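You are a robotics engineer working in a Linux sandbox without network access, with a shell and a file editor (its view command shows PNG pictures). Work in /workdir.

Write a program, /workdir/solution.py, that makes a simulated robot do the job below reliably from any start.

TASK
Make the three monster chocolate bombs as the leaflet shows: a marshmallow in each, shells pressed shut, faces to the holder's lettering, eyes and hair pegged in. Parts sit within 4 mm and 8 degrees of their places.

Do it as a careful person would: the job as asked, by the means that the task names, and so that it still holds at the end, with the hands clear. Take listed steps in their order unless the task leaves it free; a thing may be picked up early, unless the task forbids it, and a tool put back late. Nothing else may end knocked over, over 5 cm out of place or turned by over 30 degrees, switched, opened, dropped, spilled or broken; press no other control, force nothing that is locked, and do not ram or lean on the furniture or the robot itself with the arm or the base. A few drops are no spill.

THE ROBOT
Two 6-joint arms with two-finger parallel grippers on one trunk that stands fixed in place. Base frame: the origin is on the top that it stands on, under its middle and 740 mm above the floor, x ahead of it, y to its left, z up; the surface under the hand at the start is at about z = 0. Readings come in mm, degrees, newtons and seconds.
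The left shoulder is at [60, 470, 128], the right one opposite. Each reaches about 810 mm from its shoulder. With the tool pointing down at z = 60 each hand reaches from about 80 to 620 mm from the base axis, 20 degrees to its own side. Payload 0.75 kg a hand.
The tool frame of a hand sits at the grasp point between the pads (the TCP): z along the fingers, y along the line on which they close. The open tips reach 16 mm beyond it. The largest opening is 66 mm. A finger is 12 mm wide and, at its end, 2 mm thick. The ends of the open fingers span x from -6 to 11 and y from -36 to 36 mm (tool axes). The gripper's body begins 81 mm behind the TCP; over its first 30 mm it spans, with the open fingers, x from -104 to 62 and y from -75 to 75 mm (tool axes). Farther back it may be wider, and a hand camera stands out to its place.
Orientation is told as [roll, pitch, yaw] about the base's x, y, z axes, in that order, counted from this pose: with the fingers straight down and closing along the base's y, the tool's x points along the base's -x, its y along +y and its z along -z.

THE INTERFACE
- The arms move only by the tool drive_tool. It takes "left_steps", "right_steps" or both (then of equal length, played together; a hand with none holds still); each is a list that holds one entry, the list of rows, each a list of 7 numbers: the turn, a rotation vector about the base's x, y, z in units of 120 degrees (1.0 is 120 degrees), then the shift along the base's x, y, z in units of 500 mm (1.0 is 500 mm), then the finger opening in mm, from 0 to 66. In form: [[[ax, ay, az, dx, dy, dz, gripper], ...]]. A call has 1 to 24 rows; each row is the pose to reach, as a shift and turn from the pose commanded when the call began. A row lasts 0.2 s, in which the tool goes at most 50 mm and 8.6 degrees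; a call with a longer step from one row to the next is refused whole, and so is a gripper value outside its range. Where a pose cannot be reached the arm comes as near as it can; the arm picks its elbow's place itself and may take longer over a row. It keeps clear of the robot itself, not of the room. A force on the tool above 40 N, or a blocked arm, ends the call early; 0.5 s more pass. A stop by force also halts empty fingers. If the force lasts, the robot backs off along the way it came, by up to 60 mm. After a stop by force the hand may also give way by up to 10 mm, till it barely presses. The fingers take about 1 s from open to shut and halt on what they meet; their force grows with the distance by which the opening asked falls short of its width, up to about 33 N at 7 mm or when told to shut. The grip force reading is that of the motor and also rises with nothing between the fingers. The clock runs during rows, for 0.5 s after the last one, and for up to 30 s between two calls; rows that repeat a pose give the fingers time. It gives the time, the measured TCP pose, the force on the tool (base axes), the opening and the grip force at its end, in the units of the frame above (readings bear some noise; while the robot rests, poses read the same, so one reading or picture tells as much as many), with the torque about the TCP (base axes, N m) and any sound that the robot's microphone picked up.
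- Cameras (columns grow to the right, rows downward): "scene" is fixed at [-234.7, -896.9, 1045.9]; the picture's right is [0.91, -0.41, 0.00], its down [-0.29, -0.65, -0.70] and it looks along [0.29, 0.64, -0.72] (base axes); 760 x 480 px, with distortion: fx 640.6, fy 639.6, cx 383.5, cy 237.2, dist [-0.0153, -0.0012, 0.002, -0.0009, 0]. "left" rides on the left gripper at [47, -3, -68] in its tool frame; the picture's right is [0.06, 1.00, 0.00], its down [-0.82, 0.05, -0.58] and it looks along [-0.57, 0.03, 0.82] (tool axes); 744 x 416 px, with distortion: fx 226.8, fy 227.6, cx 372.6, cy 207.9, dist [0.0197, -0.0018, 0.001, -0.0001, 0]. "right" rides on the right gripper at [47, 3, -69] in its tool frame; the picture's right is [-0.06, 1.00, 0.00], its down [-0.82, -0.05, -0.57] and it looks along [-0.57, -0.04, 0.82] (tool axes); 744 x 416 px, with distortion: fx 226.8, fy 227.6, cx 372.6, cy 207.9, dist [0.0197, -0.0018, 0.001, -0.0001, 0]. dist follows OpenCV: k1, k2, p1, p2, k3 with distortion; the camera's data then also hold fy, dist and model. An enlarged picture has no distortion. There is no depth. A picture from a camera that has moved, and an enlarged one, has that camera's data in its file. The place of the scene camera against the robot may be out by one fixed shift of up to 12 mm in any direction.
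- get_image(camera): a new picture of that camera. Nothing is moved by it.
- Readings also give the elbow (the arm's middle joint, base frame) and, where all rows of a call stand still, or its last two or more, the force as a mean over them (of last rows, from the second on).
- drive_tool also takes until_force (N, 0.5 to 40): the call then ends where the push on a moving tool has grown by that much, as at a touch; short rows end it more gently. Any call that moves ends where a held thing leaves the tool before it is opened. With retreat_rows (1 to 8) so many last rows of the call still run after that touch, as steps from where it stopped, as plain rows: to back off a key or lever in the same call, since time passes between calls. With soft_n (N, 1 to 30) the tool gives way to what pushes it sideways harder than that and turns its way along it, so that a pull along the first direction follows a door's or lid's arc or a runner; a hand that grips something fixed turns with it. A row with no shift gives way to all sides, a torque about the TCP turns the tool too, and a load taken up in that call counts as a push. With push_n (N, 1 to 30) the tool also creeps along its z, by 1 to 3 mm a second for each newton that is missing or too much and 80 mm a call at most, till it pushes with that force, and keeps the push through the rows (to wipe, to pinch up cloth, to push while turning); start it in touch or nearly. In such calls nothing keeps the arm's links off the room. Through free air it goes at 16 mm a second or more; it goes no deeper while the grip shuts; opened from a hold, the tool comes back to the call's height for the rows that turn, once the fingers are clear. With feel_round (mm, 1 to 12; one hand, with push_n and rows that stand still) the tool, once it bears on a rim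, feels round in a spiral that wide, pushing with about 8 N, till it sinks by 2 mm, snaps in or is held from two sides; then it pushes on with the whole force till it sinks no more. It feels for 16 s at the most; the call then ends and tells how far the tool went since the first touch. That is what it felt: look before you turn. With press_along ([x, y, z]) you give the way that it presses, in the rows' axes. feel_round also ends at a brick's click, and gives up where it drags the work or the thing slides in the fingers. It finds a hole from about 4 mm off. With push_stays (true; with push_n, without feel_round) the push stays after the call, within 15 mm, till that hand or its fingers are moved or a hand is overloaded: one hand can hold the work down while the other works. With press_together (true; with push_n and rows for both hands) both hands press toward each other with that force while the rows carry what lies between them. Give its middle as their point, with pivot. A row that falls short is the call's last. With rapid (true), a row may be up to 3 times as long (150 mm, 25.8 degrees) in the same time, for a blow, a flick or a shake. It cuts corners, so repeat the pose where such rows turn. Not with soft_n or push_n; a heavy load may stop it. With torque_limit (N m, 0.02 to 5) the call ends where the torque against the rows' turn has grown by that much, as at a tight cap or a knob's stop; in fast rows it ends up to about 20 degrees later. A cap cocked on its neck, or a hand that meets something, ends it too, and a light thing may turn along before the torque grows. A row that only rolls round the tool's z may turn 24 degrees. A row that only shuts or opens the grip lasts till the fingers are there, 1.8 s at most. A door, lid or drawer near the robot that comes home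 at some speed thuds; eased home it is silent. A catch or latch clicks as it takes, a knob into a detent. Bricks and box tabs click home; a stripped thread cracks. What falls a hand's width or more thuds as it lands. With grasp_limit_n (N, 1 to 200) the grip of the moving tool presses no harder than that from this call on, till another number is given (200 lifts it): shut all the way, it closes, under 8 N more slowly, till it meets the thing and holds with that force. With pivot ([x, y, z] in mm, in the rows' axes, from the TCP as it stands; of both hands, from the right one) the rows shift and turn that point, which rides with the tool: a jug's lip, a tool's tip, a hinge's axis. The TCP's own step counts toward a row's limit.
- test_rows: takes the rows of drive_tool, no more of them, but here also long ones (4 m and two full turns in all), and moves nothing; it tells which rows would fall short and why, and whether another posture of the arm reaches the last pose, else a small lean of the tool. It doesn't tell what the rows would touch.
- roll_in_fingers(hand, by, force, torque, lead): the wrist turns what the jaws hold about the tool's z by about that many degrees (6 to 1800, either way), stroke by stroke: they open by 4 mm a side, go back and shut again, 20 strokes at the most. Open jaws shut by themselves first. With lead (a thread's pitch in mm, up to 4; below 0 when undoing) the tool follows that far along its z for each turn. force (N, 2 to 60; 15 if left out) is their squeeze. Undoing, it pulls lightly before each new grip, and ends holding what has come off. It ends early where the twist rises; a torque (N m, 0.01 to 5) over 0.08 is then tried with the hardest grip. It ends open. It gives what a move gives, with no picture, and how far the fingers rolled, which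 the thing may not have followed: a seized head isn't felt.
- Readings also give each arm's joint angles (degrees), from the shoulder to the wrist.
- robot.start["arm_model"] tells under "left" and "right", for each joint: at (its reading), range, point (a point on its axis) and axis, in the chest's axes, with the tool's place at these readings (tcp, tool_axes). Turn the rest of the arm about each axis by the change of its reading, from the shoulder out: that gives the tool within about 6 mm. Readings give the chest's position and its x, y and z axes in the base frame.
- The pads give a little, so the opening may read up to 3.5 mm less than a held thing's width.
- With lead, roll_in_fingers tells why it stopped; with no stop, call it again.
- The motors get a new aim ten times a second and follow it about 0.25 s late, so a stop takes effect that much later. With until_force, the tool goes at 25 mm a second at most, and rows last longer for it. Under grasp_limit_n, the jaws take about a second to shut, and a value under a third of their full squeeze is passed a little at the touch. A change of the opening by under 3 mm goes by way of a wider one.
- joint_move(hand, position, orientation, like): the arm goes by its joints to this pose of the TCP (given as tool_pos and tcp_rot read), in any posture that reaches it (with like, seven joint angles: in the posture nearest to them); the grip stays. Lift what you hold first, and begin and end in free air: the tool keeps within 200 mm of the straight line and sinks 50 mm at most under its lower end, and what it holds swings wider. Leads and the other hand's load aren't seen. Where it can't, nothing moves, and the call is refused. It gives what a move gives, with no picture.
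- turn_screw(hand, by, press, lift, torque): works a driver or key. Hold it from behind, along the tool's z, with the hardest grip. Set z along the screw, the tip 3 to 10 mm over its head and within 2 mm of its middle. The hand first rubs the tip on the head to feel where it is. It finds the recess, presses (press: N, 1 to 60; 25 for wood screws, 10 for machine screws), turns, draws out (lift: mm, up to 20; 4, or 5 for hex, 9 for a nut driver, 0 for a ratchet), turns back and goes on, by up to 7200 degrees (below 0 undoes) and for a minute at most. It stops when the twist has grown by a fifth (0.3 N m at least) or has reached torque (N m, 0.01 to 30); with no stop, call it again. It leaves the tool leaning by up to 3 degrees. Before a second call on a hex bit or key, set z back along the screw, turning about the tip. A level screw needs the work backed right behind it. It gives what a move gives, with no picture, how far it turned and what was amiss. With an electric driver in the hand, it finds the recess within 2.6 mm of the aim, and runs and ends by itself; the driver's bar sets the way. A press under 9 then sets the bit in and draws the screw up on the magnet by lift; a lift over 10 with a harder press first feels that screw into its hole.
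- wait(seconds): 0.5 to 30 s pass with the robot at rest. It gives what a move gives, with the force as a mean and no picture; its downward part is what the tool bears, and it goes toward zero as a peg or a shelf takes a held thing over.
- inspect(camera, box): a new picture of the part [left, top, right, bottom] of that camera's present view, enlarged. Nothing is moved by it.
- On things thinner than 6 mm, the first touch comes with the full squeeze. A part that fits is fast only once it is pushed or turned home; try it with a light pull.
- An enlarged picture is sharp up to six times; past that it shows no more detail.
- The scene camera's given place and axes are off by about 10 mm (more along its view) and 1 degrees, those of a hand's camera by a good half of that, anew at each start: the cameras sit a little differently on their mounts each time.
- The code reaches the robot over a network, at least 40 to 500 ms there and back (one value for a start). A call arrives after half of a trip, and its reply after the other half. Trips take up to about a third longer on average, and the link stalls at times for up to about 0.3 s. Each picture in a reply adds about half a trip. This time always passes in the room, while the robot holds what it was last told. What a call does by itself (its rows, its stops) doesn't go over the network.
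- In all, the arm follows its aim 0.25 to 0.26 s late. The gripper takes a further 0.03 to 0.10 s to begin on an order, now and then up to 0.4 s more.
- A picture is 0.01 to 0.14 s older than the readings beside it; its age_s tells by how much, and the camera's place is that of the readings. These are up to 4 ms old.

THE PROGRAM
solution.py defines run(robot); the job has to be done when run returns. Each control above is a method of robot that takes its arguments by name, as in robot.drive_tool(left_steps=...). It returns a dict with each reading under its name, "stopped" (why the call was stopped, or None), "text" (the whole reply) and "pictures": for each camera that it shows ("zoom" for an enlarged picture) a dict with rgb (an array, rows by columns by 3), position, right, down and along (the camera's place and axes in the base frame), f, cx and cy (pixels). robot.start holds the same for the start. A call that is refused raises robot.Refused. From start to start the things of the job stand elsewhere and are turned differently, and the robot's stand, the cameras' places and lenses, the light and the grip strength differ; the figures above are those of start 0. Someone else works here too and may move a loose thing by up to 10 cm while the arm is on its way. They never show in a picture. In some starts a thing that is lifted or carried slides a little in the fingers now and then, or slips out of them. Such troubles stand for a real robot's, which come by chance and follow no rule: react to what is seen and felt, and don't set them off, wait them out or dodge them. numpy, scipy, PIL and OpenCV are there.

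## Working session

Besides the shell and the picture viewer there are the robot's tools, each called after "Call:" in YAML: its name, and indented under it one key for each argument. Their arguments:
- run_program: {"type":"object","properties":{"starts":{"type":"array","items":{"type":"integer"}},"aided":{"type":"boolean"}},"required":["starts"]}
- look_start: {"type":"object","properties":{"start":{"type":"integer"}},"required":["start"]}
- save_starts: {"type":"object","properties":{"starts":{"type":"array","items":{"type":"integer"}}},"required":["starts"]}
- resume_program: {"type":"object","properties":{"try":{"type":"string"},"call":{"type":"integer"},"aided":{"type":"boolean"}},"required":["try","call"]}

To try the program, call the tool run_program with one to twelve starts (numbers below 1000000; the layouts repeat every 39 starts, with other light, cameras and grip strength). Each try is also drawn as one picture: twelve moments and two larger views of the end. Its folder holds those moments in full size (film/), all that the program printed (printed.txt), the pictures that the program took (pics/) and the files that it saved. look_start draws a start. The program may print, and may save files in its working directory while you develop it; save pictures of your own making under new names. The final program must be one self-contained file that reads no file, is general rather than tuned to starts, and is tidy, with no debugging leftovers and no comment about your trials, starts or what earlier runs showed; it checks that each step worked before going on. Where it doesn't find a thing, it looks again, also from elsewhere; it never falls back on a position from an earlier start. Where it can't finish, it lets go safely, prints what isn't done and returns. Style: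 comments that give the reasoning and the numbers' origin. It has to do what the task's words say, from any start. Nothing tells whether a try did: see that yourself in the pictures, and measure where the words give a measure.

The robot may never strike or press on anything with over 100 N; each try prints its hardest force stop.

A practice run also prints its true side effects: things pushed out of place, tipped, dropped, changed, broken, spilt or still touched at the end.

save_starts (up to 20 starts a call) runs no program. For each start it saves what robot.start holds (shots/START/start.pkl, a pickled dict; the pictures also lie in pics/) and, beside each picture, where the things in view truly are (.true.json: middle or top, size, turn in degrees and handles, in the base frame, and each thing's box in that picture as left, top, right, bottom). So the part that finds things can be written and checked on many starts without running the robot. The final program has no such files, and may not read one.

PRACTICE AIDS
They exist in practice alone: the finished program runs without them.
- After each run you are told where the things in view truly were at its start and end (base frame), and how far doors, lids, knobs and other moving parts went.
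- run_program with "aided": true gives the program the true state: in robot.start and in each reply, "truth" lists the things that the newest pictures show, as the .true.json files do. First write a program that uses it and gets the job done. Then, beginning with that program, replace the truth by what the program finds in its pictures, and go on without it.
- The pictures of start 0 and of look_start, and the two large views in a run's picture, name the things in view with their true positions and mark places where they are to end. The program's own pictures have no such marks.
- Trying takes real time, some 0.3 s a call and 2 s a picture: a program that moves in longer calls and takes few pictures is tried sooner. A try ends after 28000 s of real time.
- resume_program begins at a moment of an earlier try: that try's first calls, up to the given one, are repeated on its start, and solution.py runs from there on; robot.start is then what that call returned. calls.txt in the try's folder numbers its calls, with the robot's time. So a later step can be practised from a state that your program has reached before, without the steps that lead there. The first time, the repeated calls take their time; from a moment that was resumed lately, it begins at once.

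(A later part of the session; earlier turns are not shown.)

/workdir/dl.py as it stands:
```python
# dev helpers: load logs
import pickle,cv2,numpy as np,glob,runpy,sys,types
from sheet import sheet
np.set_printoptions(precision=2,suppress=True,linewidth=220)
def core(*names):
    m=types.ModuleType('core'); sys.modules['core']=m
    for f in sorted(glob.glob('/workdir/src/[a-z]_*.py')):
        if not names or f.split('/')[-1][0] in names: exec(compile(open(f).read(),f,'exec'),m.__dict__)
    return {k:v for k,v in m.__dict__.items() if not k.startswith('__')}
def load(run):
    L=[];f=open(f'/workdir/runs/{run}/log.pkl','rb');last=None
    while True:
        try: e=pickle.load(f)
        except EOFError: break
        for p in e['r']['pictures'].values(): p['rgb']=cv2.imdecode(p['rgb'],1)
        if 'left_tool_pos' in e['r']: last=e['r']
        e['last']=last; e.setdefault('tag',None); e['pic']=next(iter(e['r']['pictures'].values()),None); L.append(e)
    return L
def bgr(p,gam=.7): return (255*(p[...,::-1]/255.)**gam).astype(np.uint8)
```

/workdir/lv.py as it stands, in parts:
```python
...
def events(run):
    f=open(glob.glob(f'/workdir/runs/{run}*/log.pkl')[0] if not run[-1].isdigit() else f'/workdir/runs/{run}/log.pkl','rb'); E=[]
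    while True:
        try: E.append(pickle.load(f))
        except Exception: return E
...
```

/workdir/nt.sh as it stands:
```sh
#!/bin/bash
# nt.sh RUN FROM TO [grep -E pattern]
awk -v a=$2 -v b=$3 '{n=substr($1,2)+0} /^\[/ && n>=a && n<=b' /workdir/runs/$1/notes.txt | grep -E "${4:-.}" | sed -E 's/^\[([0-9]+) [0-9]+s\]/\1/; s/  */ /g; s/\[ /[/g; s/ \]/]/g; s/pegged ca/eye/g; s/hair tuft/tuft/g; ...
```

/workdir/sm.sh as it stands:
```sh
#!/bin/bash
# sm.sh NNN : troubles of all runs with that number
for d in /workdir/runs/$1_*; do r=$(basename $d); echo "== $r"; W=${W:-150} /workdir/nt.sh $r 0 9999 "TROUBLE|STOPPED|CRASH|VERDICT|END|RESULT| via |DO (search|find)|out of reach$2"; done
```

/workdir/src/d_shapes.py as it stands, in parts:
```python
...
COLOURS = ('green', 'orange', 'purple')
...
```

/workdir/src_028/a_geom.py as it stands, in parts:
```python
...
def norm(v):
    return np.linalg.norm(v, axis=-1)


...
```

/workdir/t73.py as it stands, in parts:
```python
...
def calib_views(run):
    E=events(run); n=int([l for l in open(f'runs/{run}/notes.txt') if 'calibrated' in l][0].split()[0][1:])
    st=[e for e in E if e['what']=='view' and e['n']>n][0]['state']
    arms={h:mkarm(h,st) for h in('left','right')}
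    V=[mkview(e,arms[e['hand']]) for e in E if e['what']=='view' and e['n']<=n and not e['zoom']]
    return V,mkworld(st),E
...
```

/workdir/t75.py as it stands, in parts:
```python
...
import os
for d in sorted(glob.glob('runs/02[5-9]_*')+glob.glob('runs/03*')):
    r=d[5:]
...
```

Call:
run_program:
  starts: [24,27,28,30,34,35,37,41]
  aided: true

```text
start 24: the program ran to its end; ended at 1297 s after 621 calls; force stops 0; side effects: none; picture: runs/032_start24/film.png
truly, at the start (base frame, mm): case holder middle [295.0, -13.0, 26.0], turned 11.0 degrees; green bottom shell middle [275.0, 241.0, 24.0], turned -114.0 degrees; large marshmallow middle [305.0, -322.0, 22.0], turned -174.0 degrees; pegged candy eye middle [137.0, 32.0, 21.0], turned -10.0 degrees; pegged candy eye middle [187.0, -311.0, 21.0], turned 114.0 degrees; hair tuft middle [191.0, -142.0, 24.0], turned 67.0 degrees; orange bottom shell middle [461.0, 259.0, 24.0], turned -92.0 degrees; large marshmallow middle [480.0, -307.0, 10.0], turned -150.0 degrees; pegged candy eye middle [449.0, -186.0, 21.0], turned -125.0 degrees; pegged candy eye middle [463.0, -346.0, 21.0], turned 5.0 degrees; hair tuft middle [357.0, -312.0, 24.0], turned 51.0 degrees; purple bottom shell middle [183.0, 148.0, 24.0], turned -123.0 degrees; large marshmallow middle [118.0, -190.0, 10.0], turned -19.0 degrees; pegged candy eye middle [220.0, -359.0, 21.0], turned 173.0 degrees; hair tuft middle [190.0, -108.0, 24.0], turned -81.0 degrees; green face shell middle [277.0, 393.0, 29.0], turned -123.0 degrees
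truly, at the end (base frame, mm): case holder middle [295.0, -13.0, 26.0], turned 11.0 degrees; green bottom shell middle [211.0, -27.0, 38.0], turned -112.0 degrees; pegged candy eye middle [389.0, 0.0, 78.0], turned 86.0 degrees; pegged candy eye middle [286.0, -18.0, 78.0], turned 84.0 degrees; hair tuft middle [209.0, -14.0, 81.0], turned 164.0 degrees; orange bottom shell middle [295.0, -12.0, 38.0], turned -94.0 degrees; pegged candy eye middle [203.0, -33.0, 78.0], turned -23.0 degrees; pegged candy eye middle [221.0, -29.0, 78.0], turned -57.0 degrees; hair tuft middle [293.0, 1.0, 81.0], turned 3.0 degrees; purple bottom shell middle [379.0, 2.0, 38.0], turned -117.0 degrees; pegged candy eye middle [305.0, -14.0, 78.0], turned -52.0 degrees; pegged candy eye middle [371.0, -3.0, 78.0], turned -63.0 degrees; hair tuft middle [377.0, 16.0, 81.0], turned -54.0 degrees; green face shell middle [211.0, -27.0, 60.0], turned 11.0 degrees; orange face shell middle [295.0, -12.0, 60.0], turned 10.0 degrees; purple face shell middle [379.0, 2.0, 60.0], turned 11.0 degrees
All three bombs are made.
VERDICT off (2.7, 'eye') tilt 0 yaws [0, -1, -1] unseen 3 troubles 0

start 27: the program ran to its end; ended at 1049 s after 580 calls; force stops 0; side effects: none; picture: runs/032_start27/film.png
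truly, at the start (base frame, mm): case holder middle [290.0, 8.0, 26.0], turned -90.0 degrees; green bottom shell middle [392.0, 50.0, 24.0], turned 122.0 degrees; large marshmallow middle [293.0, -346.0, 22.0], turned -103.0 degrees; pegged candy eye middle [126.0, 8.0, 9.0], turned 81.0 degrees; pegged candy eye middle [217.0, -118.0, 21.0], turned -150.0 degrees; hair tuft middle [432.0, -185.0, 24.0], turned 95.0 degrees; orange bottom shell middle [328.0, 280.0, 24.0], turned -100.0 degrees; large marshmallow middle [180.0, -43.0, 22.0], turned 88.0 degrees; pegged candy eye middle [124.0, -157.0, 9.0], turned -16.0 degrees; pegged candy eye middle [340.0, -448.0, 7.0], turned -150.0 degrees; hair tuft middle [148.0, -225.0, 24.0], turned -132.0 degrees; purple bottom shell middle [149.0, 182.0, 24.0], turned -91.0 degrees; large marshmallow middle [433.0, -362.0, 22.0], turned -161.0 degrees; pegged candy eye middle [155.0, -105.0, 21.0], turned 130.0 degrees; pegged candy eye middle [450.0, -256.0, 21.0], turned 169.0 degrees; hair tuft middle [379.0, -33.0, 24.0], turned -87.0 degrees
truly, at the end (base frame, mm): case holder middle [290.0, 8.0, 26.0], turned -90.0 degrees; pegged candy eye middle [285.0, 102.0, 78.0], turned 13.0 degrees; pegged candy eye middle [285.0, 17.0, 78.0], turned -170.0 degrees; hair tuft middle [302.0, 7.0, 81.0], turned -163.0 degrees; orange bottom shell middle [289.0, 7.0, 38.0], turned -103.0 degrees; pegged candy eye middle [285.0, -2.0, 78.0], turned 48.0 degrees; pegged candy eye middle [286.0, -68.0, 78.0], turned -122.0 degrees; hair tuft middle [303.0, -78.0, 81.0], turned -74.0 degrees; purple bottom shell middle [290.0, -77.0, 38.0], turned -92.0 degrees; pegged candy eye middle [285.0, 82.0, 78.0], turned 135.0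 degrees; pegged candy eye middle [286.0, -87.0, 78.0], turned 174.0 degrees; hair tuft middle [303.0, 92.0, 81.0], turned 119.0 degrees; green face shell middle [289.0, 92.0, 60.0], turned -90.0 degrees; orange face shell middle [289.0, 7.0, 60.0], turned -90.0 degrees; purple face shell middle [290.0, -77.0, 60.0], turned -90.0 degrees
All three bombs are made.
VERDICT off (1.7, 'eye') tilt 0 yaws [0, -1, -1] unseen 3 troubles 0

start 28: the program ran to its end; ended at 1221 s after 608 calls; force stops 0; side effects: none; picture: runs/032_start28/film.png
truly, at the start (base frame, mm): case holder middle [340.0, 8.0, 26.0], turned -90.0 degrees; green bottom shell middle [171.0, 225.0, 17.0], turned 93.0 degrees; large marshmallow middle [238.0, -338.0, 22.0], turned 158.0 degrees; pegged candy eye middle [192.0, -77.0, 21.0], turned 151.0 degrees; pegged candy eye middle [447.0, -4.0, 21.0], turned -95.0 degrees; hair tuft middle [172.0, -197.0, 12.0], turned -3.0 degrees; orange bottom shell middle [236.0, 107.0, 24.0], turned -112.0 degrees; large marshmallow middle [234.0, -101.0, 22.0], turned 169.0 degrees; pegged candy eye middle [491.0, -114.0, 21.0], turned -27.0 degrees; pegged candy eye middle [225.0, -142.0, 21.0], turned 14.0 degrees; hair tuft middle [414.0, -43.0, 24.0], turned -27.0 degrees; purple bottom shell middle [350.0, 317.0, 24.0], turned 52.0 degrees; large marshmallow middle [405.0, -307.0, 22.0], turned 85.0 degrees; pegged candy eye middle [540.0, -229.0, 9.0], turned -97.0 degrees; pegged candy eye middle [459.0, -274.0, 21.0], turned 105.0 degrees; hair tuft middle [421.0, -197.0, 24.0], turned -43.0 degrees
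truly, at the end (base frame, mm): case holder middle [340.0, 8.0, 26.0], turned -90.0 degrees; green bottom shell middle [338.0, 93.0, 38.0], turned 93.0 degrees; pegged candy eye middle [334.0, 84.0, 78.0], turned 145.0 degrees; pegged candy eye middle [334.0, 102.0, 78.0], turned -92.0 degrees; hair tuft middle [355.0, -78.0, 81.0], turned 3.0 degrees; orange bottom shell middle [340.0, 7.0, 38.0], turned -119.0 degrees; pegged candy eye middle [336.0, -3.0, 78.0], turned 15.0 degrees; pegged candy eye middle [337.0, -88.0, 78.0], turned -54.0 degrees; hair tuft middle [352.0, 93.0, 81.0], turned -107.0 degrees; purple bottom shell middle [341.0, -78.0, 38.0], turned -9.0 degrees; pegged candy eye middle [336.0, 16.0, 78.0], turned -84.0 degrees; pegged candy eye middle [337.0, -69.0, 78.0], turned 137.0 degrees; hair tuft middle [353.0, 7.0, 81.0], turned -76.0 degrees; green face shell middle [338.0, 93.0, 60.0], turned -90.0 degrees; orange face shell middle [340.0, 7.0, 60.0], turned -88.0 degrees; purple face shell middle [341.0, -78.0, 60.0], turned -89.0 degrees
All three bombs are made.
VERDICT off (2.1, 'tuft') tilt 0 yaws [0, 1, 1] unseen 3 troubles 1

start 30: the program ran to its end; ended at 1080 s after 639 calls; force stops 0; side effects: none; picture: runs/032_start30/film.png
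truly, at the start (base frame, mm): case holder middle [290.0, 8.0, 26.0], turned -90.0 degrees; green bottom shell middle [162.0, 58.0, 24.0], turned 97.0 degrees; large marshmallow middle [423.0, -148.0, 22.0], turned -17.0 degrees; pegged candy eye middle [158.0, -82.0, 21.0], turned 150.0 degrees; pegged candy eye middle [403.0, 22.0, 21.0], turned -62.0 degrees; hair tuft middle [460.0, -321.0, 24.0], turned 70.0 degrees; orange bottom shell middle [401.0, 315.0, 24.0], turned -75.0 degrees; large marshmallow middle [350.0, -149.0, 22.0], turned -149.0 degrees; pegged candy eye middle [360.0, -202.0, 21.0], turned -36.0 degrees; pegged candy eye middle [418.0, 121.0, 21.0], turned 69.0 degrees; hair tuft middle [441.0, 27.0, 24.0], turned -24.0 degrees; purple bottom shell middle [142.0, 168.0, 24.0], turned -67.0 degrees; large marshmallow middle [482.0, -272.0, 10.0], turned -25.0 degrees; pegged candy eye middle [207.0, -54.0, 21.0], turned -168.0 degrees; pegged candy eye middle [383.0, -390.0, 9.0], turned 142.0 degrees; hair tuft middle [215.0, -331.0, 24.0], turned 104.0 degrees
truly, at the end (base frame, mm): case holder middle [290.0, 8.0, 26.0], turned -90.0 degrees; green bottom shell middle [288.0, 92.0, 38.0], turned 113.0 degrees; pegged candy eye middle [287.0, -85.0, 78.0], turned -106.0 degrees; pegged candy eye middle [284.0, 17.0, 78.0], turned -129.0 degrees; hair tuft middle [301.0, 8.0, 81.0], turned 119.0 degrees; orange bottom shell middle [288.0, 8.0, 38.0], turned -90.0 degrees; pegged candy eye middle [284.0, -1.0, 78.0], turned 58.0 degrees; pegged candy eye middle [283.0, 102.0, 78.0], turned 178.0 degrees; hair tuft middle [301.0, 93.0, 81.0], turned -113.0 degrees; purple bottom shell middle [290.0, -76.0, 38.0], turned 64.0 degrees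; pegged candy eye middle [284.0, 83.0, 78.0], turned -146.0 degrees; pegged candy eye middle [287.0, -66.0, 78.0], turned 162.0 degrees; hair tuft middle [304.0, -76.0, 81.0], turned 103.0 degrees; green face shell middle [288.0, 92.0, 60.0], turned -88.0 degrees; orange face shell middle [288.0, 8.0, 60.0], turned -92.0 degrees; purple face shell middle [290.0, -76.0, 60.0], turned -89.0 degrees
All three bombs are made.
VERDICT off (2.7, 'eye') tilt 0 yaws [2, 0, -1] unseen 3 troubles 0

start 34: the program ran to its end; ended at 1043 s after 609 calls; force stops 0; side effects: none; picture: runs/032_start34/film.png
truly, at the start (base frame, mm): case holder middle [290.0, 8.0, 26.0], turned -90.0 degrees; green bottom shell middle [272.0, 222.0, 24.0], turned 101.0 degrees; large marshmallow middle [168.0, -227.0, 22.0], turned 18.0 degrees; pegged candy eye middle [179.0, -281.0, 21.0], turned -41.0 degrees; pegged candy eye middle [350.0, -237.0, 21.0], turned -143.0 degrees; hair tuft middle [425.0, -159.0, 24.0], turned -58.0 degrees; orange bottom shell middle [138.0, 82.0, 24.0], turned -169.0 degrees; large marshmallow middle [415.0, -63.0, 22.0], turned 90.0 degrees; pegged candy eye middle [397.0, -340.0, 21.0], turned 37.0 degrees; pegged candy eye middle [354.0, -379.0, 21.0], turned 35.0 degrees; hair tuft middle [461.0, -238.0, 24.0], turned -81.0 degrees; purple bottom shell middle [145.0, -23.0, 24.0], turned 91.0 degrees; large marshmallow middle [153.0, -150.0, 22.0], turned 57.0 degrees; pegged candy eye middle [396.0, -243.0, 21.0], turned -179.0 degrees; pegged candy eye middle [182.0, -349.0, 21.0], turned 128.0 degrees; hair tuft middle [260.0, -332.0, 24.0], turned 19.0 degrees
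truly, at the end (base frame, mm): case holder middle [263.0, -41.0, 26.0], turned -90.0 degrees; green bottom shell middle [261.0, 42.0, 38.0], turned 101.0 degrees; pegged candy eye middle [257.0, -33.0, 78.0], turned -94.0 degrees; pegged candy eye middle [260.0, -117.0, 78.0], turned -40.0 degrees; hair tuft middle [275.0, 42.0, 81.0], turned -42.0 degrees; orange bottom shell middle [262.0, -43.0, 38.0], turned -169.0 degrees; large marshmallow middle [264.0, -42.0, 45.0], turned 102.0 degrees; pegged candy eye middle [258.0, -52.0, 78.0], turned -37.0 degrees; pegged candy eye middle [258.0, 33.0, 78.0], turned -16.0 degrees; hair tuft middle [278.0, -127.0, 81.0], turned 165.0 degrees; purple bottom shell middle [264.0, -127.0, 38.0], turned 78.0 degrees; large marshmallow middle [264.0, -128.0, 45.0], turned 56.0 degrees; pegged candy eye middle [260.0, -136.0, 78.0], turned -164.0 degrees; pegged candy eye middle [257.0, 52.0, 78.0], turned -2.0 degrees; hair tuft middle [275.0, -43.0, 81.0], turned -99.0 degrees; green face shell middle [261.0, 42.0, 60.0], turned -89.0 degrees
All three bombs are made.
VERDICT off (86.0, 'marsh') tilt 0 yaws [1, 1, -1] unseen 0 troubles 1

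start 35: the program ran to its end; ended at 1055 s after 588 calls; force stops 0; side effects: none; picture: runs/032_start35/film.png
truly, at the start (base frame, mm): case holder middle [290.0, 8.0, 26.0], turned -90.0 degrees; green bottom shell middle [187.0, 56.0, 24.0], turned 14.0 degrees; large marshmallow middle [359.0, -202.0, 22.0], turned -145.0 degrees; pegged candy eye middle [119.0, -23.0, 9.0], turned 89.0 degrees; pegged candy eye middle [330.0, -157.0, 21.0], turned 21.0 degrees; hair tuft middle [285.0, -310.0, 24.0], turned 134.0 degrees; orange bottom shell middle [404.0, 142.0, 24.0], turned -156.0 degrees; large marshmallow middle [377.0, 78.0, 22.0], turned -92.0 degrees; pegged candy eye middle [485.0, -331.0, 9.0], turned -169.0 degrees; pegged candy eye middle [217.0, -349.0, 21.0], turned 17.0 degrees; hair tuft middle [403.0, -123.0, 24.0], turned -53.0 degrees; large marshmallow middle [203.0, -152.0, 22.0], turned 126.0 degrees; pegged candy eye middle [352.0, -332.0, 21.0], turned 85.0 degrees; pegged candy eye middle [391.0, -7.0, 21.0], turned -138.0 degrees; hair tuft middle [418.0, -45.0, 24.0], turned -177.0 degrees; green face shell middle [446.0, 378.0, 29.0], turned 164.0 degrees
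truly, at the end (base frame, mm): case holder middle [290.0, 8.0, 26.0], turned -90.0 degrees; green bottom shell middle [290.0, 93.0, 38.0], turned 17.0 degrees; pegged candy eye middle [286.0, 83.0, 78.0], turned 169.0 degrees; pegged candy eye middle [287.0, -88.0, 78.0], turned -42.0 degrees; hair tuft middle [302.0, 7.0, 81.0], turned -135.0 degrees; orange bottom shell middle [288.0, 8.0, 38.0], turned -160.0 degrees; pegged candy eye middle [284.0, -2.0, 78.0], turned -173.0 degrees; pegged candy eye middle [287.0, -69.0, 78.0], turned 86.0 degrees; hair tuft middle [304.0, -79.0, 81.0], turned -178.0 degrees; purple bottom shell middle [291.0, -78.0, 38.0], turned -158.0 degrees; pegged candy eye middle [285.0, 17.0, 78.0], turned 71.0 degrees; pegged candy eye middle [286.0, 102.0, 78.0], turned -50.0 degrees; hair tuft middle [303.0, 93.0, 81.0], turned 86.0 degrees; green face shell middle [290.0, 93.0, 60.0], turned -89.0 degrees; orange face shell middle [288.0, 8.0, 60.0], turned -92.0 degrees; purple face shell middle [291.0, -78.0, 60.0], turned -91.0 degrees
All three bombs are made.
VERDICT off (2.2, 'tuft') tilt 0 yaws [1, -2, -1] unseen 3 troubles 1

start 37: the program ran to its end; ended at 1121 s after 608 calls; force stops 0; side effects: none; picture: runs/032_start37/film.png
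truly, at the start (base frame, mm): case holder middle [240.0, 8.0, 26.0], turned -90.0 degrees; green bottom shell middle [89.0, -81.0, 24.0], turned -152.0 degrees; large marshmallow middle [392.0, 8.0, 22.0], turned 107.0 degrees; pegged candy eye middle [263.0, -149.0, 21.0], turned 149.0 degrees; pegged candy eye middle [318.0, -16.0, 21.0], turned 134.0 degrees; hair tuft middle [95.0, -259.0, 24.0], turned 74.0 degrees; orange bottom shell middle [362.0, 134.0, 24.0], turned -56.0 degrees; large marshmallow middle [404.0, -109.0, 22.0], turned 156.0 degrees; pegged candy eye middle [327.0, -337.0, 21.0], turned -79.0 degrees; pegged candy eye middle [245.0, -333.0, 21.0], turned 145.0 degrees; hair tuft middle [429.0, -237.0, 12.0], turned 179.0 degrees; purple bottom shell middle [89.0, 144.0, 24.0], turned -67.0 degrees; large marshmallow middle [118.0, -297.0, 22.0], turned -15.0 degrees; pegged candy eye middle [153.0, -38.0, 21.0], turned -9.0 degrees; pegged candy eye middle [159.0, -117.0, 21.0], turned -111.0 degrees; hair tuft middle [270.0, -377.0, 24.0], turned 30.0 degrees
truly, at the end (base frame, mm): case holder middle [240.0, 8.0, 26.0], turned -90.0 degrees; green bottom shell middle [241.0, 95.0, 38.0], turned -146.0 degrees; pegged candy eye middle [235.0, -68.0, 78.0], turned 149.0 degrees; pegged candy eye middle [237.0, 85.0, 78.0], turned -130.0 degrees; hair tuft middle [255.0, 94.0, 81.0], turned -5.0 degrees; orange bottom shell middle [239.0, 7.0, 38.0], turned -53.0 degrees; pegged candy eye middle [235.0, -86.0, 78.0], turned -139.0 degrees; pegged candy eye middle [234.0, 16.0, 78.0], turned 51.0 degrees; hair tuft middle [252.0, 8.0, 81.0], turned 13.0 degrees; purple bottom shell middle [239.0, -77.0, 38.0], turned -129.0 degrees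; pegged candy eye middle [237.0, 104.0, 78.0], turned 76.0 degrees; pegged candy eye middle [236.0, -3.0, 78.0], turned 3.0 degrees; hair tuft middle [253.0, -77.0, 81.0], turned -119.0 degrees; green face shell middle [241.0, 95.0, 60.0], turned -90.0 degrees; orange face shell middle [239.0, 7.0, 60.0], turned -87.0 degrees; purple face shell middle [239.0, -77.0, 60.0], turned -90.0 degrees
All three bombs are made.
VERDICT off (2.3, 'eye') tilt 0 yaws [-1, 6, 0] unseen 3 troubles 0

start 41: the program ran to its end; ended at 1007 s after 568 calls; force stops 0; side effects: none; picture: runs/032_start41/film.png
truly, at the start (base frame, mm): case holder middle [334.0, -12.0, 26.0], turned 78.0 degrees; green bottom shell middle [334.0, 176.0, 24.0], turned -169.0 degrees; large marshmallow middle [110.0, -88.0, 11.0], turned -87.0 degrees; pegged candy eye middle [372.0, -349.0, 21.0], turned 100.0 degrees; pegged candy eye middle [408.0, -475.0, 8.0], turned 131.0 degrees; hair tuft middle [448.0, -110.0, 24.0], turned -138.0 degrees; orange bottom shell middle [425.0, 213.0, 24.0], turned -26.0 degrees; large marshmallow middle [210.0, -63.0, 22.0], turned 45.0 degrees; pegged candy eye middle [439.0, -215.0, 21.0], turned 12.0 degrees; pegged candy eye middle [189.0, 30.0, 21.0], turned 62.0 degrees; hair tuft middle [199.0, -323.0, 24.0], turned 121.0 degrees; purple bottom shell middle [108.0, 272.0, 12.0], turned 95.0 degrees; pegged candy eye middle [211.0, -143.0, 21.0], turned -162.0 degrees; pegged candy eye middle [480.0, -297.0, 9.0], turned 17.0 degrees; hair tuft middle [362.0, -187.0, 19.0], turned -88.0 degrees; green face shell middle [426.0, 351.0, 29.0], turned -87.0 degrees
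truly, at the end (base frame, mm): case holder middle [334.0, -12.0, 26.0], turned 78.0 degrees; green bottom shell middle [317.0, -95.0, 38.0], turned 160.0 degrees; large marshmallow middle [350.0, 74.0, 45.0], turned -29.0 degrees; pegged candy eye middle [319.0, -105.0, 78.0], turned 63.0 degrees; pegged candy eye middle [353.0, 61.0, 78.0], turned -169.0 degrees; hair tuft middle [322.0, -10.0, 81.0], turned -129.0 degrees; orange bottom shell middle [335.0, -12.0, 38.0], turned -26.0 degrees; large marshmallow middle [314.0, -94.0, 45.0], turned 42.0 degrees; pegged candy eye middle [341.0, -4.0, 78.0], turned -90.0 degrees; pegged candy eye middle [358.0, 80.0, 78.0], turned 91.0 degrees; hair tuft middle [304.0, -92.0, 81.0], turned -175.0 degrees; purple bottom shell middle [352.0, 72.0, 38.0], turned 88.0 degrees; pegged candy eye middle [337.0, -22.0, 78.0], turned -92.0 degrees; pegged candy eye middle [324.0, -87.0, 78.0], turned 101.0 degrees; hair tuft middle [339.0, 75.0, 81.0], turned -127.0 degrees; green face shell middle [317.0, -95.0, 60.0], turned 75.0 degrees
All three bombs are made.
VERDICT off (84.4, 'marsh') tilt 0 yaws [-2, 1, -3] unseen 0 troubles 0
```

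```bash
cd /workdir; ./sm.sh 032 "|DO straighten|marshmallow.*PLAN" | grep -v "RESULT\|DO find_slab" | cut -c1-150; W=170 ./nt.sh 032_start41 0 330 "mm" | tail -40
```

```text
== 032_start24
578 DO straighten
592 DO straighten
605 DO straighten
620 VERDICT off (2.7, 'eye') tilt 0 yaws [0, -1, -1] unseen 3 troubles 0
620 END 1080s real, 94s cpu ['424804']
== 032_start27
558 DO straighten
572 DO straighten
574 DO straighten
579 VERDICT off (1.7, 'eye') tilt 0 yaws [0, -1, -1] unseen 3 troubles 0
579 END 878s real, 81s cpu ['421092']
== 032_start28
248 TROUBLE the gF is no longer where it was
598 DO straighten
600 DO straighten
602 DO straighten
607 VERDICT off (2.1, 'tuft') tilt 0 yaws [0, 1, 1] unseen 3 troubles 1
607 END 1023s real, 82s cpu ['425360']
== 032_start30
543 DO search_all
579 PLAN tuft [173 -329 19] tilt 91 cost 8.9 right lean 6 via [435.4 -324.5 19.3] tilt 90.0@-90 yaw -90 2.5s
630 DO straighten
632 DO straighten
634 DO straighten
638 VERDICT off (2.7, 'eye') tilt 0 yaws [2, 0, -1] unseen 3 troubles 0
638 END 932s real, 86s cpu ['422016']
== 032_start34
147 TROUBLE the place for the gB is not as it was
590 DO straighten
592 DO straighten
605 DO straighten
608 VERDICT off (86.0, 'marsh') tilt 0 yaws [1, 1, -1] unseen 0 troubles 1
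608 END 874s real, 83s cpu ['421196']
== 032_start35
356 TROUBLE the eye is not in the fingers as it was
577 DO straighten
580 DO straighten
582 DO straighten
587 VERDICT off (2.2, 'tuft') tilt 0 yaws [1, -2, -1] unseen 3 troubles 1
587 END 902s real, 89s cpu ['421548']
== 032_start37
576 DO straighten
590 DO straighten
592 DO straighten
607 VERDICT off (2.3, 'eye') tilt 0 yaws [-1, 6, 0] unseen 3 troubles 0
607 END 951s real, 87s cpu ['425260']
== 032_start41
558 DO straighten
560 DO straighten
562 DO straighten
567 VERDICT off (84.4, 'marsh') tilt 0 yaws [-2, 1, -3] unseen 0 troubles 0
567 END 863s real, 77s cpu ['421876']
```

```bash
cd /workdir && cat > t76.py <<'E'
# offsets of marshmallows from their bottom shells, from the truth in the logs: first and last seen
from lv import *
rows=[]
for d in sorted(glob.glob('runs/02[789]_*')+glob.glob('runs/03*')):
    E=events(d[5:]); seen={}
    for e in E:
        if e['what']=='view' and e.get('truth') and e['state']['seats']:
            T=e['truth']
            for b in [t for t in T if 'bottom' in t['name'] and abs(t['centre'][2]-38)<2]:
                for m in [t for t in T if 'marsh' in t['name'] and abs(t['centre'][2]-45)<3 and norm(np.subtract(t['centre'],b['centre'])[:2])<15]:
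                    k=COLOURS.index(b['name'].split()[0])
                    if e['state']['seats'][3+k] is not None: seen.setdefault(k,[]).append((e['n'],norm(np.subtract(m['centre'],b['centre'])[:2]),m.get('tilt')))
    print(d[5:],*['%.1f>%.1f(%d,t%s)'%(v[0][1],v[-1][1],v[-1][0],v[-1][2]) for k,v in sorted(seen.items())])
E
python3 t76.py; python3 - <<'E'
import json,glob
f=sorted(glob.glob('/workdir/shots/0/pics/*scene*.true.json'))[0]
d=json.load(open(f)); print(str(d)[:1500])
E
```

```text
027_start14 1.4>1.4(666,t0) 0.0>1.4(666,t0) 2.8>2.0(666,t180)
027_start18 1.4>1.4(690,t0) 1.0>1.0(690,t0) 0.0>0.0(690,t180)
027_start31 1.0>1.0(618,t0) 2.2>3.2(618,t0) 2.2>2.0(618,t0)
027_start36 2.0>0.0(642,t0) 0.0>0.0(642,t0) 1.4>1.0(642,t0)
027_start6 2.2>1.4(799,t0) 1.0>1.0(799,t0) 0.0>0.0(799,t0)
027_start7 2.0>2.0(709,t0) 1.0>1.4(709,t0) 1.4>3.2(709,t0)
028_start0 0.0>1.0(599,t0) 1.4>1.4(599,t0) 1.0>0.0(599,t0)
028_start10 1.0>1.0(796,t0) 2.2>3.0(796,t0) 1.0>1.4(796,t0)
028_start11 1.4>1.0(927,t0) 8.6>10.0(1013,t0) 1.4>1.4(1013,t0)
028_start15 1.0>0.0(1098,t0) 0.0>1.0(535,t0) 2.0>1.0(1098,t0)
028_start4 1.0>2.0(683,t0) 1.4>1.4(683,t0) 1.0>1.0(683,t0)
028_start6 1.4>2.0(643,t0) 1.0>1.0(643,t0) 1.0>1.0(643,t0)
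028_start7 1.4>1.0(725,t0) 1.0>1.0(725,t0) 0.0>1.0(725,t0)
028_start8 1.0>1.0(574,t0) 1.0>0.0(574,t0) 1.0>1.0(574,t180)
029_start11 1.0>1.4(598,t0) 1.0>1.0(598,t0) 0.0>2.0(598,t0)
029_start15 0.0>0.0(638,t0) 1.0>1.0(638,t0) 0.0>1.0(638,t0)
029_start17 2.0>2.0(710,t0) 0.0>1.0(710,t0) 1.0>2.0(710,t0)
029_start19 1.0>2.0(721,t0) 1.0>1.0(721,t0) 1.0>2.0(721,t0)
029_start20 1.0>1.0(334,t0) 1.0>2.0(334,t0) 1.4>1.4(334,t0)
029_start22 1.0>1.4(571,t0) 2.2>2.2(571,t0) 1.4>2.0(571,t0)
029_start25 2.2>2.2(702,t0) 1.0>0.0(702,t0) 1.4>1.0(550,t0)
029_start26 1.4>1.0(638,t0) 0.0>2.0(650,t0) 1.4>1.4(636,t0)
{'time_s': 0.0, 'things': [{'name': 'case holder', 'centre': [229.0, 24.0, 26.0], 'size': [260.0, 100.0, 28.0], 'yaw': 56.0, 'tilt': 0, 'foot_top_z': [12.0, 40.0], 'box': [364, 177, 424, 266]}, {'name': 'green bottom shell', 'centre': [104.0, 269.0, 12.0], 'size': [55.0, 55.0, 23.0], 'yaw': 124.0, 'tilt': 0, 'foot_top_z': [0.0, 23.0], 'box': [295, 162, 317, 180]}, {'name': 'large marshmallow', 'centre': [430.0, 8.0, 22.0], 'size': [22.0, 22.0, 20.0], 'yaw': 68.0, 'tilt': 0, 'foot_top_z': [12.0, 32.0]}, {'name': 'pegged candy eye', 'centre': [438.0, -52.0, 21.0], 'size': [15.0, 15.0, 18.0], 'yaw': -71.0, 'tilt': 0, 'foot_top_z': [12.0, 30.0]}, {'name': 'pegged candy eye', 'centre': [417.0, -323.0, 21.0], 'size': [15.0, 15.0, 18.0], 'yaw': -25.0, 'tilt': 0, 'foot_top_z': [12.0, 30.0], 'box': [550, 297, 559, 305]}, {'name': 'hair tuft', 'centre': [436.0, -191.0, 24.0], 'size': [15.0, 15.0, 23.0], 'yaw': 165.0, 'tilt': 0, 'foot_top_z': [12.0, 35.0], 'box': [523, 247, 530, 258]}, {'name': 'orange bottom shell', 'centre': [207.0, 236.0, 24.0], 'size': [55.0, 55.0, 23.0], 'yaw': -179.0, 'tilt': 0, 'foot_top_z': [12.0, 35.0], 'box': [338, 154, 361, 172]}, {'name': 'pegged candy eye', 'centre':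 [284.0, -465.0, 6.0], 'size': [15.0, 15.0, 18.0], 'yaw': 28.0, 'tilt': 52, 'foot_top_z': [-7.0, 20.0], 'box': [532, 382, 541, 392]}, {'name': 'pegged candy eye', 'centre': [209.0, -354.0, 21.0], 'size': [15.0, 15.0, 18.0], 'yaw': -117.0, 'tilt': 0, 'foot_top_z': [12.0, 30.0], 'box': [468, 346, Traceback (most recent call last):
  File "/workdir/t76.py", line 5, in <module>
    E=events(d[5:]); seen={}
  File "/workdir/lv.py", line 6, in events
    f=open(glob.glob(f'/workdir/runs/{run}*/log.pkl')[0] if not run[-1].isdigit() else f'/workdir/runs/{run}/log.pkl','rb'); E=[]
FileNotFoundError: [Errno 2] No such file or directory: '/workdir/runs/030_start20/log.pkl'
```

```bash
cd /workdir && sed -i "s/glob.glob('runs\/02\[789\]_\*')+glob.glob('runs\/03\*')/glob.glob('runs\/03[1-9]*')/" t76.py && python3 t76.py; W=200 ./nt.sh 028_start11 0 1100 "PLAN mm|TROUBLE" | head -20
```

```text
031_start20 1.0>1.4(644,t0) 0.0>0.0(644,t0) 0.0>2.2(644,t0)
031_start23 1.4>0.0(623,t0) 2.2>2.2(623,t0) 1.0>2.2(623,t0)
031_start24
031_start27 0.0>1.4(341,t0) 0.0>0.0(341,t0) 1.0>1.0(341,t0)
031_start28 0.0>0.0(1090,t0) 2.0>2.2(1090,t0) 1.0>1.4(1090,t0)
031_start29 0.0>1.4(583,t0) 0.0>0.0(583,t0) 1.0>2.0(583,t0)
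031_start30
031_start32 1.4>2.0(695,t0) 0.0>0.0(695,t0) 0.0>1.4(695,t0)
031_start33 0.0>1.4(640,t0) 1.0>1.4(640,t0) 1.4>1.0(615,t0)
031_start58 0.0>0.0(614,t0) 1.0>0.0(614,t0) 1.0>1.0(614,t0)
032_start24 0.0>2.0(619,t0) 1.0>0.0(619,t0) 0.0>1.0(619,t0)
032_start27 0.0>1.0(578,t0) 0.0>0.0(578,t0) 0.0>3.0(578,t0)
032_start28 0.0>0.0(606,t0) 1.0>1.0(606,t0) 1.0>1.0(606,t0)
032_start30 2.2>2.2(637,t0) 1.0>1.4(560,t0) 1.4>1.0(637,t0)
032_start34 1.0>1.0(607,t0) 1.0>2.2(607,t0) 1.0>1.0(607,t0)
032_start35 2.2>1.0(586,t0) 0.0>1.0(586,t0) 1.4>1.4(586,t0)
032_start37 1.0>2.2(606,t0) 1.0>0.0(606,t0) 1.4>1.0(606,t0)
032_start41 2.2>3.2(566,t0) 0.0>0.0(552,t0) 2.2>2.8(566,t180)
238 TROUBLE the mm does not go in
274 TROUBLE the mm does not go in
310 TROUBLE the mm does not go in
```

```bash
cd /workdir && W=210 ./nt.sh 028_start11 310 400 | grep -v " id \|spots" | head -60; grep -n "" runs/028_start11/notes.txt | grep -E "PLAN marsh" | cut -c1-150
```

```text
310 TROUBLE the mm does not go in
310 DO put_back
311 grip 21.1
316 descend 3 miss [-0.2 0.2 0.2] rot 0.3 F [2 1 3]
318 DO settle_doubt
318 DO recheck
320 truth mm[350 -8 45] t0 y129; oB[355 -1 38] t0 y10;
320 base oB 0.93 ok moved [0.2 0.1 0.6 -0.1 -0.1 -0] [359.7 -1.4 26.9] tilt 0.2@129 yaw -19
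322 truth mm[404 -170 22] t0 y-65;
322 -> mm [410.3 -170.5 21.8] tilt 0.1@-114 yaw 2
322 PLAN mm [410 -171 22] tilt 0 cost 1.2 right lean 30 to goal [387.8 85.8 35.3] tilt 0.0@0 yaw -19 0.2s
325 truth mm[404 -170 22] t0 y-65;
325 follow mm 0.99 ok moved [-0.6 1 0.7 0 0 -0] [409.7 -169.5 12.5] tilt 0.0@-57 yaw 2
328 descend 3 miss [1 0.4 1.2] rot 0.7 F [-0 0 1]
329 grip 20.6
333 truth pB[384 82 38] t0 y26; mm[351 66 72] t1 y44;
333 hold mm 0.99 ok gap 20.6 moved [-0.2 0.2 -0.1 0.4 -1.4 0.3] [355.4 66 62.9] tilt 2.1@-153 yaw 111
333 base pB 0.98 ok moved [-0.7 -4 0.1 0.1 0 0] [387.1 81.7 26.4] tilt 0.1@-81 yaw -19
337 descend 4 miss [-1.2 -1.2 -0.3] rot 1.3 F [-3 -5 2] 0>0.4/2
340 truth pB[384 81 38] t0 y26; mm[385 82 45] t0 y44;
340 follow mm 1 ok moved [1.3 -0.1 0.9 0 -0 0] [388.4 81.7 36.3] tilt 0.1@-132 yaw -19
340 base pB 0.97 ok moved [-0.1 -1 -0.2 0 0 0] [387 80.8 26.1] tilt 0.0@-66 yaw -19
340 PLAN gF [419 348 28] tilt 0 cost 2.3 left lean 23 to goal [332.4 -76.3 49.4] tilt 0.1@-32 yaw -19 0.2s
344 truth gF[418 348 29] t0 y-88;
344 follow gF 0.82 ok moved [-0.4 0.1 0.3 -0.3 0.2 -0.1] [418.1 348.1 16.9] tilt 0.8@44 yaw -178
349 descend 5 miss [-0.4 0.2 -1.3] rot 0.5 F [1 1 8] 0>-0.0/8
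350 grip 53.4
354 truth gB[327 -80 38] t0 y-33; mm[327 -79 45] t0 y-145;
354 hold gF 0.79 ok gap 53.3 moved [0.2 -0.7 0.2 -0.6 0.1 0.6] [302.1 -57.8 83.8] tilt 1.2@99 yaw -18
354 base gB 0.9 ok moved [-0 -4.8 0.6 -0 -0.1 0] [332.4 -81.1 26.9] tilt 0.1@166 yaw -19
362 descend 8 miss [0.6 0.1 1.1] rot 0.3 F [-2 3 -0]
366 bear 6 miss [-0.9 0.1 -2.3] gap 53 0>2.8/3 3>3.8/4 6>1.6/7 0>0.2/1 
369 truth gB[327 -81 38] t0 y-35; mm[327 -79 45] t0 y-147;
369 follow gF 0.71 ok moved [-0.9 -0.9 0.5 -0.1 0.1 0.3] [331.5 -81.9 50.4] tilt 0.2@78 yaw -19
371 truth gB[327 -81 38] t0 y-35; mm[327 -79 45] t0 y-147;
371 follow gF 0.87 ok moved [0 -0.2 -0.3 -0.1 -0.4 0] [331.5 -82.1 50.2] tilt 0.4@143 yaw -19
374 descend 3 miss [-0.3 -0.8 1.7] rot 0.6 F [0 0 0]
376 TEXT ['heard: snap']
376 bear 12 miss [0.5 -0.6 0.1] gap 1.3 0>2.9/-0 3>-0.1/2 SNAP
377 PLAN oF [146 76 30] tilt 2 cost 0.3 right lean 5 to goal [359.7 -1.4 49.9] tilt 0.2@129 yaw -19 0.3s
381 truth
381 follow oF 0.7 ok moved [-0.1 1.1 0.8 0.2 -0.9 0.3] [146.4 76.4 18.8] tilt 2.7@143 yaw -6
384 descend 3 miss [0.3 0.4 -0.5] rot 0.7 F [0 0 3]
385 grip 52.9
388 truth mm[350 -8 45] t0 y129; oB[355 -1 38] t0 y10;
388 hold oF 0.63 ok gap 52.9 first 0.63 moved [-0.5 0.7 -0.7 1.7 0.1 0.8] [372.2 -37 78.1] tilt 1.8@-92 yaw -18
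388 base oB 0.74 ok moved [0.1 0 1 0 0 0] [359.8 -1.4 27.3] tilt 0.0@-67 yaw -19
393 descend 5 miss [-0.4 0 0.1] rot 0.2 F [2 1 1]
398 bear 6 miss [0.4 -0.4 -2.3] gap 52.9 0>2.2/2 0>2.1/3 0>2.9/3 3>2.4/9 0>-0.1/2 
78:[180 308s] PLAN marshmallow [ 162. -288.   22.] tilt 0 cost 0.0 right lean 0 to goal [332.7 -77.8  35.3] tilt 0.0@0 yaw -19 2.3s
90:[197 339s] PLAN marshmallow [ 218. -153.   22.] tilt 0 cost 0.1 right lean 7 to goal [359.5   3.7  35.3] tilt 0.0@0 yaw -19 1.0s
102:[212 364s] PLAN marshmallow [ 411. -169.   21.] tilt 0 cost 0.9 right lean 7 to goal [358.9   4.   34.9] tilt 0.2@39 yaw -19 1.1s
130:[250 429s] PLAN marshmallow [ 410. -169.   22.] tilt 0 cost 1.0 right lean 7 to goal [360.    5.8  35.8] tilt 0.2@140 yaw -19 1.1s
158:[287 498s] PLAN marshmallow [ 410. -171.   22.] tilt 0 cost 0.3 right lean 7 to goal [359.9  -2.3  35.9] tilt 0.1@153 yaw -19 1.2s
186:[322 562s] PLAN marshmallow [ 410. -171.   22.] tilt 0 cost 1.2 right lean 30 to goal [387.8  85.8  35.3] tilt 0.0@0 yaw -19 0.2s
```

```bash
cd /workdir && W=190 ./nt.sh 028_start11 197 238 | grep -v " id \|spots" | head -40
```

```text
197 truth gB[328 -76 38] t0 y-33; mm[327 -75 45] t0 y-145;
197 follow mm 0.99 ok moved [-0.5 0.3 0.8 0.2 -0.2 0] [331.8 -75.8 36.3] tilt 0.3@-131 yaw -19
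197 base gB 0.92 ok moved [0.1 -0.2 0.1 0 0.1 -0] [332.4 -76.3 26.4] tilt 0.1@-32 yaw -19
197 PLAN mm [218 -153 22] tilt 0 cost 0.1 right lean 7 to goal [359.5 3.7 35.3] tilt 0.0@0 yaw -19 1.0s
199 truth mm[211 -149 22] t0 y87;
199 follow mm 1 ok moved [-0.7 1.7 0.3 0.1 0.1 0] [216.8 -151 12.7] tilt 0.2@-45 yaw -2
202 descend 3 miss [-0.2 0.6 -0.1] rot 0.6 F [-0 1 2]
203 grip 21.1
206 truth mm[322 13 70] t0 y114; oB[355 6 38] t0 y9;
206 hold mm 0.99 ok gap 21.1 moved [-0.6 0.4 -0.1 -0.8 -0.2 0.1] [325.8 12 60] tilt 1.0@98 yaw 25
206 base oB 0.73 ok moved [-0.1 1.4 0.9 0.1 0 -0] [359.3 5.1 27.2] tilt 0.1@-82 yaw -19
209 descend 3 miss [0.2 0.3 0.9] rot 0.2 F [2 5 4]
212 truth mm[354 1 45] t0 y111; oB[355 5 38] t0 y9;
212 follow mm 1 ok moved [-1.4 -5.3 -0.2 0.1 0 -0] [357.9 -0.2 36] tilt 0.1@-47 yaw -19
212 base oB 0.92 ok moved [-0.4 -1 -0.4 -0.1 0.1 -0] [358.9 4 25.9] tilt 0.2@39 yaw -19
212 PLAN mm [411 -169 21] tilt 0 cost 0.9 right lean 7 to goal [358.9 4 34.9] tilt 0.2@39 yaw -19 1.1s
215 truth mm[404 -169 22] t0 y-60;
215 follow mm 1 ok moved [-0.3 -0.2 0.5 -0.3 0 0] [410.3 -168.8 12] tilt 0.3@90 yaw 3
218 descend 3 miss [-0.7 -0.4 -0.8] rot 0.1 F [1 0 1]
219 grip 21.2
222 truth mm[354 1 45] t0 y111; oB[355 5 38] t0 y9; mm[352 -30 70] t0 y-99;
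222 hold mm 0.97 ok gap 21.2 moved [-0.1 0.8 0.5 0.1 -0.5 0] [356.6 -29.8 60.5] tilt 0.3@-138 yaw -37
222 base oB 0.83 ok moved [0.3 0.1 0.6 0.1 -0 0] [359.1 4.1 26.9] tilt 0.1@-93 yaw -19
225 descend 3 miss [-1.2 -4 -13.9] rot 1.3 F [-4 -5 3] 0>-0.1/3
228 truth mm[354 4 45] t0 y110; oB[355 5 38] t0 y9; mm[352 -26 76] t3 y-97;
228 hold mm 0.99 ok gap 21.1 moved [-0.2 -1.2 2.7 2.1 -0.2 0] [356.6 -27.3 63.2] tilt 2.6@-101 yaw -33
228 base oB 0.87 ok moved [0.1 0.3 0.2 0.1 -0.1 0] [359.2 4.4 26.5] tilt 0.1@-135 yaw -19
231 descend 3 miss [-2.5 -3.4 -14.5] rot 1.4 F [2 1 3] 0>0.1/3
234 truth mm[355 8 45] t0 y110; oB[355 6 38] t0 y9; mm[351 -26 77] t2 y-101;
234 hold mm 0.97 ok gap 21.1 moved [0 -0.1 3.5 3 -0.6 -0.3] [355.3 -26.9 64.8] tilt 3.6@-104 yaw -38
234 base oB 0.88 ok moved [0.4 1.1 0.2 0 -0 0] [359.6 5.5 26.5] tilt 0.0@-131 yaw -19
237 descend 3 miss [-1.4 -2.6 -15.1] rot 1.4 F [0 0 5] 0>-0.3/5
238 TROUBLE the mm does not go in
238 DO put_back
```

```bash
cd /workdir && cat > t77.py <<'E'
from lv import *
def series(run,k):
    E=events(run); last=None; notes=open(f'runs/{run}/notes.txt').read().split('\n'); out=[]; prev=0
    for e in E:
        if e['what']=='view' and e.get('truth') and e['state']['seats']:
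            T=e['truth']
            for b in [t for t in T if COLOURS[k]+' bottom' in t['name'] and abs(t['centre'][2]-38)<2]:
                for m in [t for t in T if 'marsh' in t['name'] and abs(t['centre'][2]-45)<3 and norm(np.subtract(t['centre'],b['centre'])[:2])<15]:
                    cur=(tuple(np.subtract(m['centre'],b['centre'])[:2].astype(int).tolist()),tuple(map(int,b['centre'][:2])),int(b['yaw']),int(m['yaw']))
                    if cur[:2]!=last:
                        p=[l for l in notes if ('PLAN' in l or 'DO ' in l) and int(l.split()[0][1:])<e['n']][-1]
                        out.append(f"{prev}-{e['n']} {cur} {' '.join(p.split()[2:5])}")
                    last=cur[:2]; prev=e['n']
    print(run,k,*out,sep='\n  ')
for r,k in (('032_start27',2),('027_start7',2),('031_start20',2),('032_start24',0),('032_start41',0)): series(r,k)
E
python3 t77.py
```

```text
032_start27
  2
  0-232 ((0, 0), (288, -78), -91, -106) PLAN marshmallow [
  301-312 ((0, 3), (289, -79), -92, -106) PLAN purple face
  314-327 ((0, 3), (289, -78), -92, -106) PLAN eye [
  456-471 ((0, 3), (290, -78), -94, -108) PLAN eye [
  538-551 ((0, 3), (290, -77), -92, -106) PLAN hair tuft
027_start7
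  2
  0-253 ((1, -1), (307, 107), 6, -25) PLAN marshmallow [410.
  322-334 ((0, -3), (306, 108), -5, -37) PLAN purple face
  455-470 ((0, -2), (306, 108), -5, -37) PLAN eye [213.
  481-492 ((1, -3), (305, 109), -5, -37) PLAN eye [
031_start20
  2
  0-243 ((0, 0), (291, -76), -94, -110) PLAN marshmallow [
  317-330 ((-1, 0), (291, -76), -90, -105) PLAN purple face
  371-383 ((-1, 1), (291, -76), -90, -105) PLAN eye [
  482-495 ((-1, 0), (291, -75), -91, -106) PLAN eye [
  524-540 ((-2, 1), (291, -76), -92, -108) PLAN eye [
  602-617 ((-1, 0), (290, -75), -93, -108) PLAN hair tuft
  635-644 ((-2, 1), (291, -76), -97, -112) DO recheck
032_start24
  0
  0-213 ((0, 0), (212, -28), -114, -153) PLAN marshmallow [
  261-272 ((0, -2), (211, -27), -114, -153) PLAN green face
  356-372 ((0, -1), (212, -28), -115, -153) PLAN eye [
  582-592 ((0, -2), (211, -27), -112, -151) DO recheck
032_start41
  0
  0-202 ((-2, 1), (319, -95), 164, 46) PLAN marshmallow [208.
  249-263 ((-4, 0), (318, -94), 164, 46) PLAN green face
  337-354 ((-3, 0), (318, -94), 164, 46) PLAN eye [
  363-376 ((-3, 0), (316, -95), 161, 43) PLAN eye [
  490-506 ((-3, 1), (317, -95), 160, 42) PLAN hair tuft
```

```bash
cd /workdir && W=170 ./nt.sh 032_start27 298 315; echo; W=170 ./nt.sh 032_start41 246 268; echo;  W=170 ./nt.sh 032_start24 258 276; echo; W=170 ./nt.sh 027_start7 320 337
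```

```text
301 truth mm[288 -78 45] t0 y-106; pB[288 -78 38] t0 y-91;
301 hold pF 0.78 ok gap 52.3 moved [0.4 0.4 0.2 -0.8 -0.5 -0.9] [245.1 -61.2 87.4] tilt 2.2@121 yaw 180
301 base pB 0.93 ok moved [-1.1 -0.9 0.1 -0 -0 -0] [286.5 -73.5 26.4] tilt 0.0@127 yaw -180
304 descend 3 miss [-0.4 0.5 1.9] rot 0.6 F [1 -4 1]
308 bear 6 miss [-1.3 -0.7 -3.1] gap 52.3 0>2.3/2 0>3.2/2 3>2.9/8 0>0.1/5 
312 truth mm[289 -76 45] t0 y-106; pB[289 -79 38] t0 y-92;
312 follow pF 0.74 ok moved [0.8 -0.2 0.3 0.6 1.1 -0.4] [287.3 -73.7 49.7] tilt 1.2@-28 yaw 180
314 truth mm[289 -76 45] t0 y-106; pB[289 -79 38] t0 y-92;
314 follow pF 0.82 ok moved [0.1 -0.3 -0.1 -0 0.1 -0] [287.3 -74 49.7] tilt 1.3@-27 yaw 180

249 truth gB[319 -95 38] t0 y164; mm[317 -94 45] t0 y46;
249 hold gF 0.76 ok gap 53.3 moved [0 0 0.1 -0.7 0.3 -1.3] [276.1 -71.4 84.9] tilt 2.0@81 yaw -14
249 base gB 0.91 ok moved [-0.2 -0.3 0.3 -0.1 0.1 0] [315.5 -100.2 26.6] tilt 0.2@57 yaw -13
255 descend 6 miss [-0.3 -0.3 2.3] rot 1 F [-2 5 0]
259 bear 6 miss [1.4 -0.3 -3.4] gap 52.7 0>4.0/1 3>2.9/2 6>2.9/7 0>0.5/1 
263 truth gB[318 -94 38] t0 y164; mm[314 -94 45] t0 y46;
263 follow gF 0.78 ok moved [-0.8 0.7 0.1 -0.2 -0.8 1.5] [314.7 -99.5 49.6] tilt 0.8@156 yaw -11
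265 truth gB[318 -94 38] t0 y164; mm[314 -94 45] t0 y46;
265 follow gF 0.78 ok moved [0 0.2 0.5 0.2 0.1 0.2] [314.7 -99.3 50.1] tilt 0.7@169 yaw -11
268 descend 3 miss [0.4 0.4 -1] rot 0.5 F [0 2 1]

261 truth gB[212 -28 38] t0 y-114; mm[212 -28 45] t0 y-153; gF[241 -18 94] t2 y11;
261 hold gF 0.83 ok gap 53.6 moved [-0.6 -0.1 -0.4 0 -0.2 -0.8] [236.9 -19.2 82.1] tilt 0.3@-12 yaw -80
261 base gB 0.91 ok moved [-0.1 0.1 0.8 -0 0 0] [208.2 -29.1 27.1] tilt 0.0@81 yaw -80
264 descend 3 miss [-0.3 -0.3 1.6] rot 0.2 F [1 -2 2]
268 bear 6 miss [1.1 0.8 -3.1] gap 53.6 0>2.0/1 0>3.1/3 3>2.9/8 0>0.2/2 
272 truth gB[211 -27 38] t0 y-114; mm[211 -29 45] t0 y-153; gF[211 -27 61] t0 y9;
272 follow gF 0.73 ok moved [-1.1 0.5 0.4 -0.6 0.2 -1.5] [207.1 -28.6 50.5] tilt 0.7@73 yaw -81
274 truth gB[211 -27 38] t0 y-114; mm[211 -29 45] t0 y-153; gF[211 -27 61] t0 y9;
274 follow gF 0.82 ok moved [0.5 -0.4 0.1 -0.2 -0.3 -0.1] [207.6 -29.1 50.5] tilt 0.8@100 yaw -81

322 truth pB[307 107 38] t0 y6; mm[308 106 45] t0 y-25;
322 hold pF 0.61 ok gap 53.3 first 0.61 moved [0.7 -0.2 -0.4 0.5 -0.2 -0.4] [320.4 77.4 78.6] tilt 1.1@-142 yaw -85
322 base pB 0.87 ok moved [0.6 0.8 0.7 0 0 -0] [310.1 111 27] tilt 0.0@-52 yaw -85
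328 descend 6 miss [0 0.2 2] rot 0.2 F [-2 2 0]
331 bear 6 miss [0.3 0.6 -2.3] gap 53.3 0>1.3/6 0>2.2/6 0>0.1/5 
334 truth pB[306 108 38] t0 y-5; mm[306 105 45] t0 y-37;
334 follow pF 0.72 ok moved [-0.4 0.6 -0.1 -0.6 0.6 -13.2] [309.7 111.6 49.9] tilt 0.8@35 yaw -98
336 truth pB[306 108 38] t0 y-5; mm[306 105 45] t0 y-37;
336 follow pF 0.73 ok moved [0.1 0 0.2 0 -0.1 -0.1] [309.8 111.7 50.1] tilt 0.7@36 yaw -98
```

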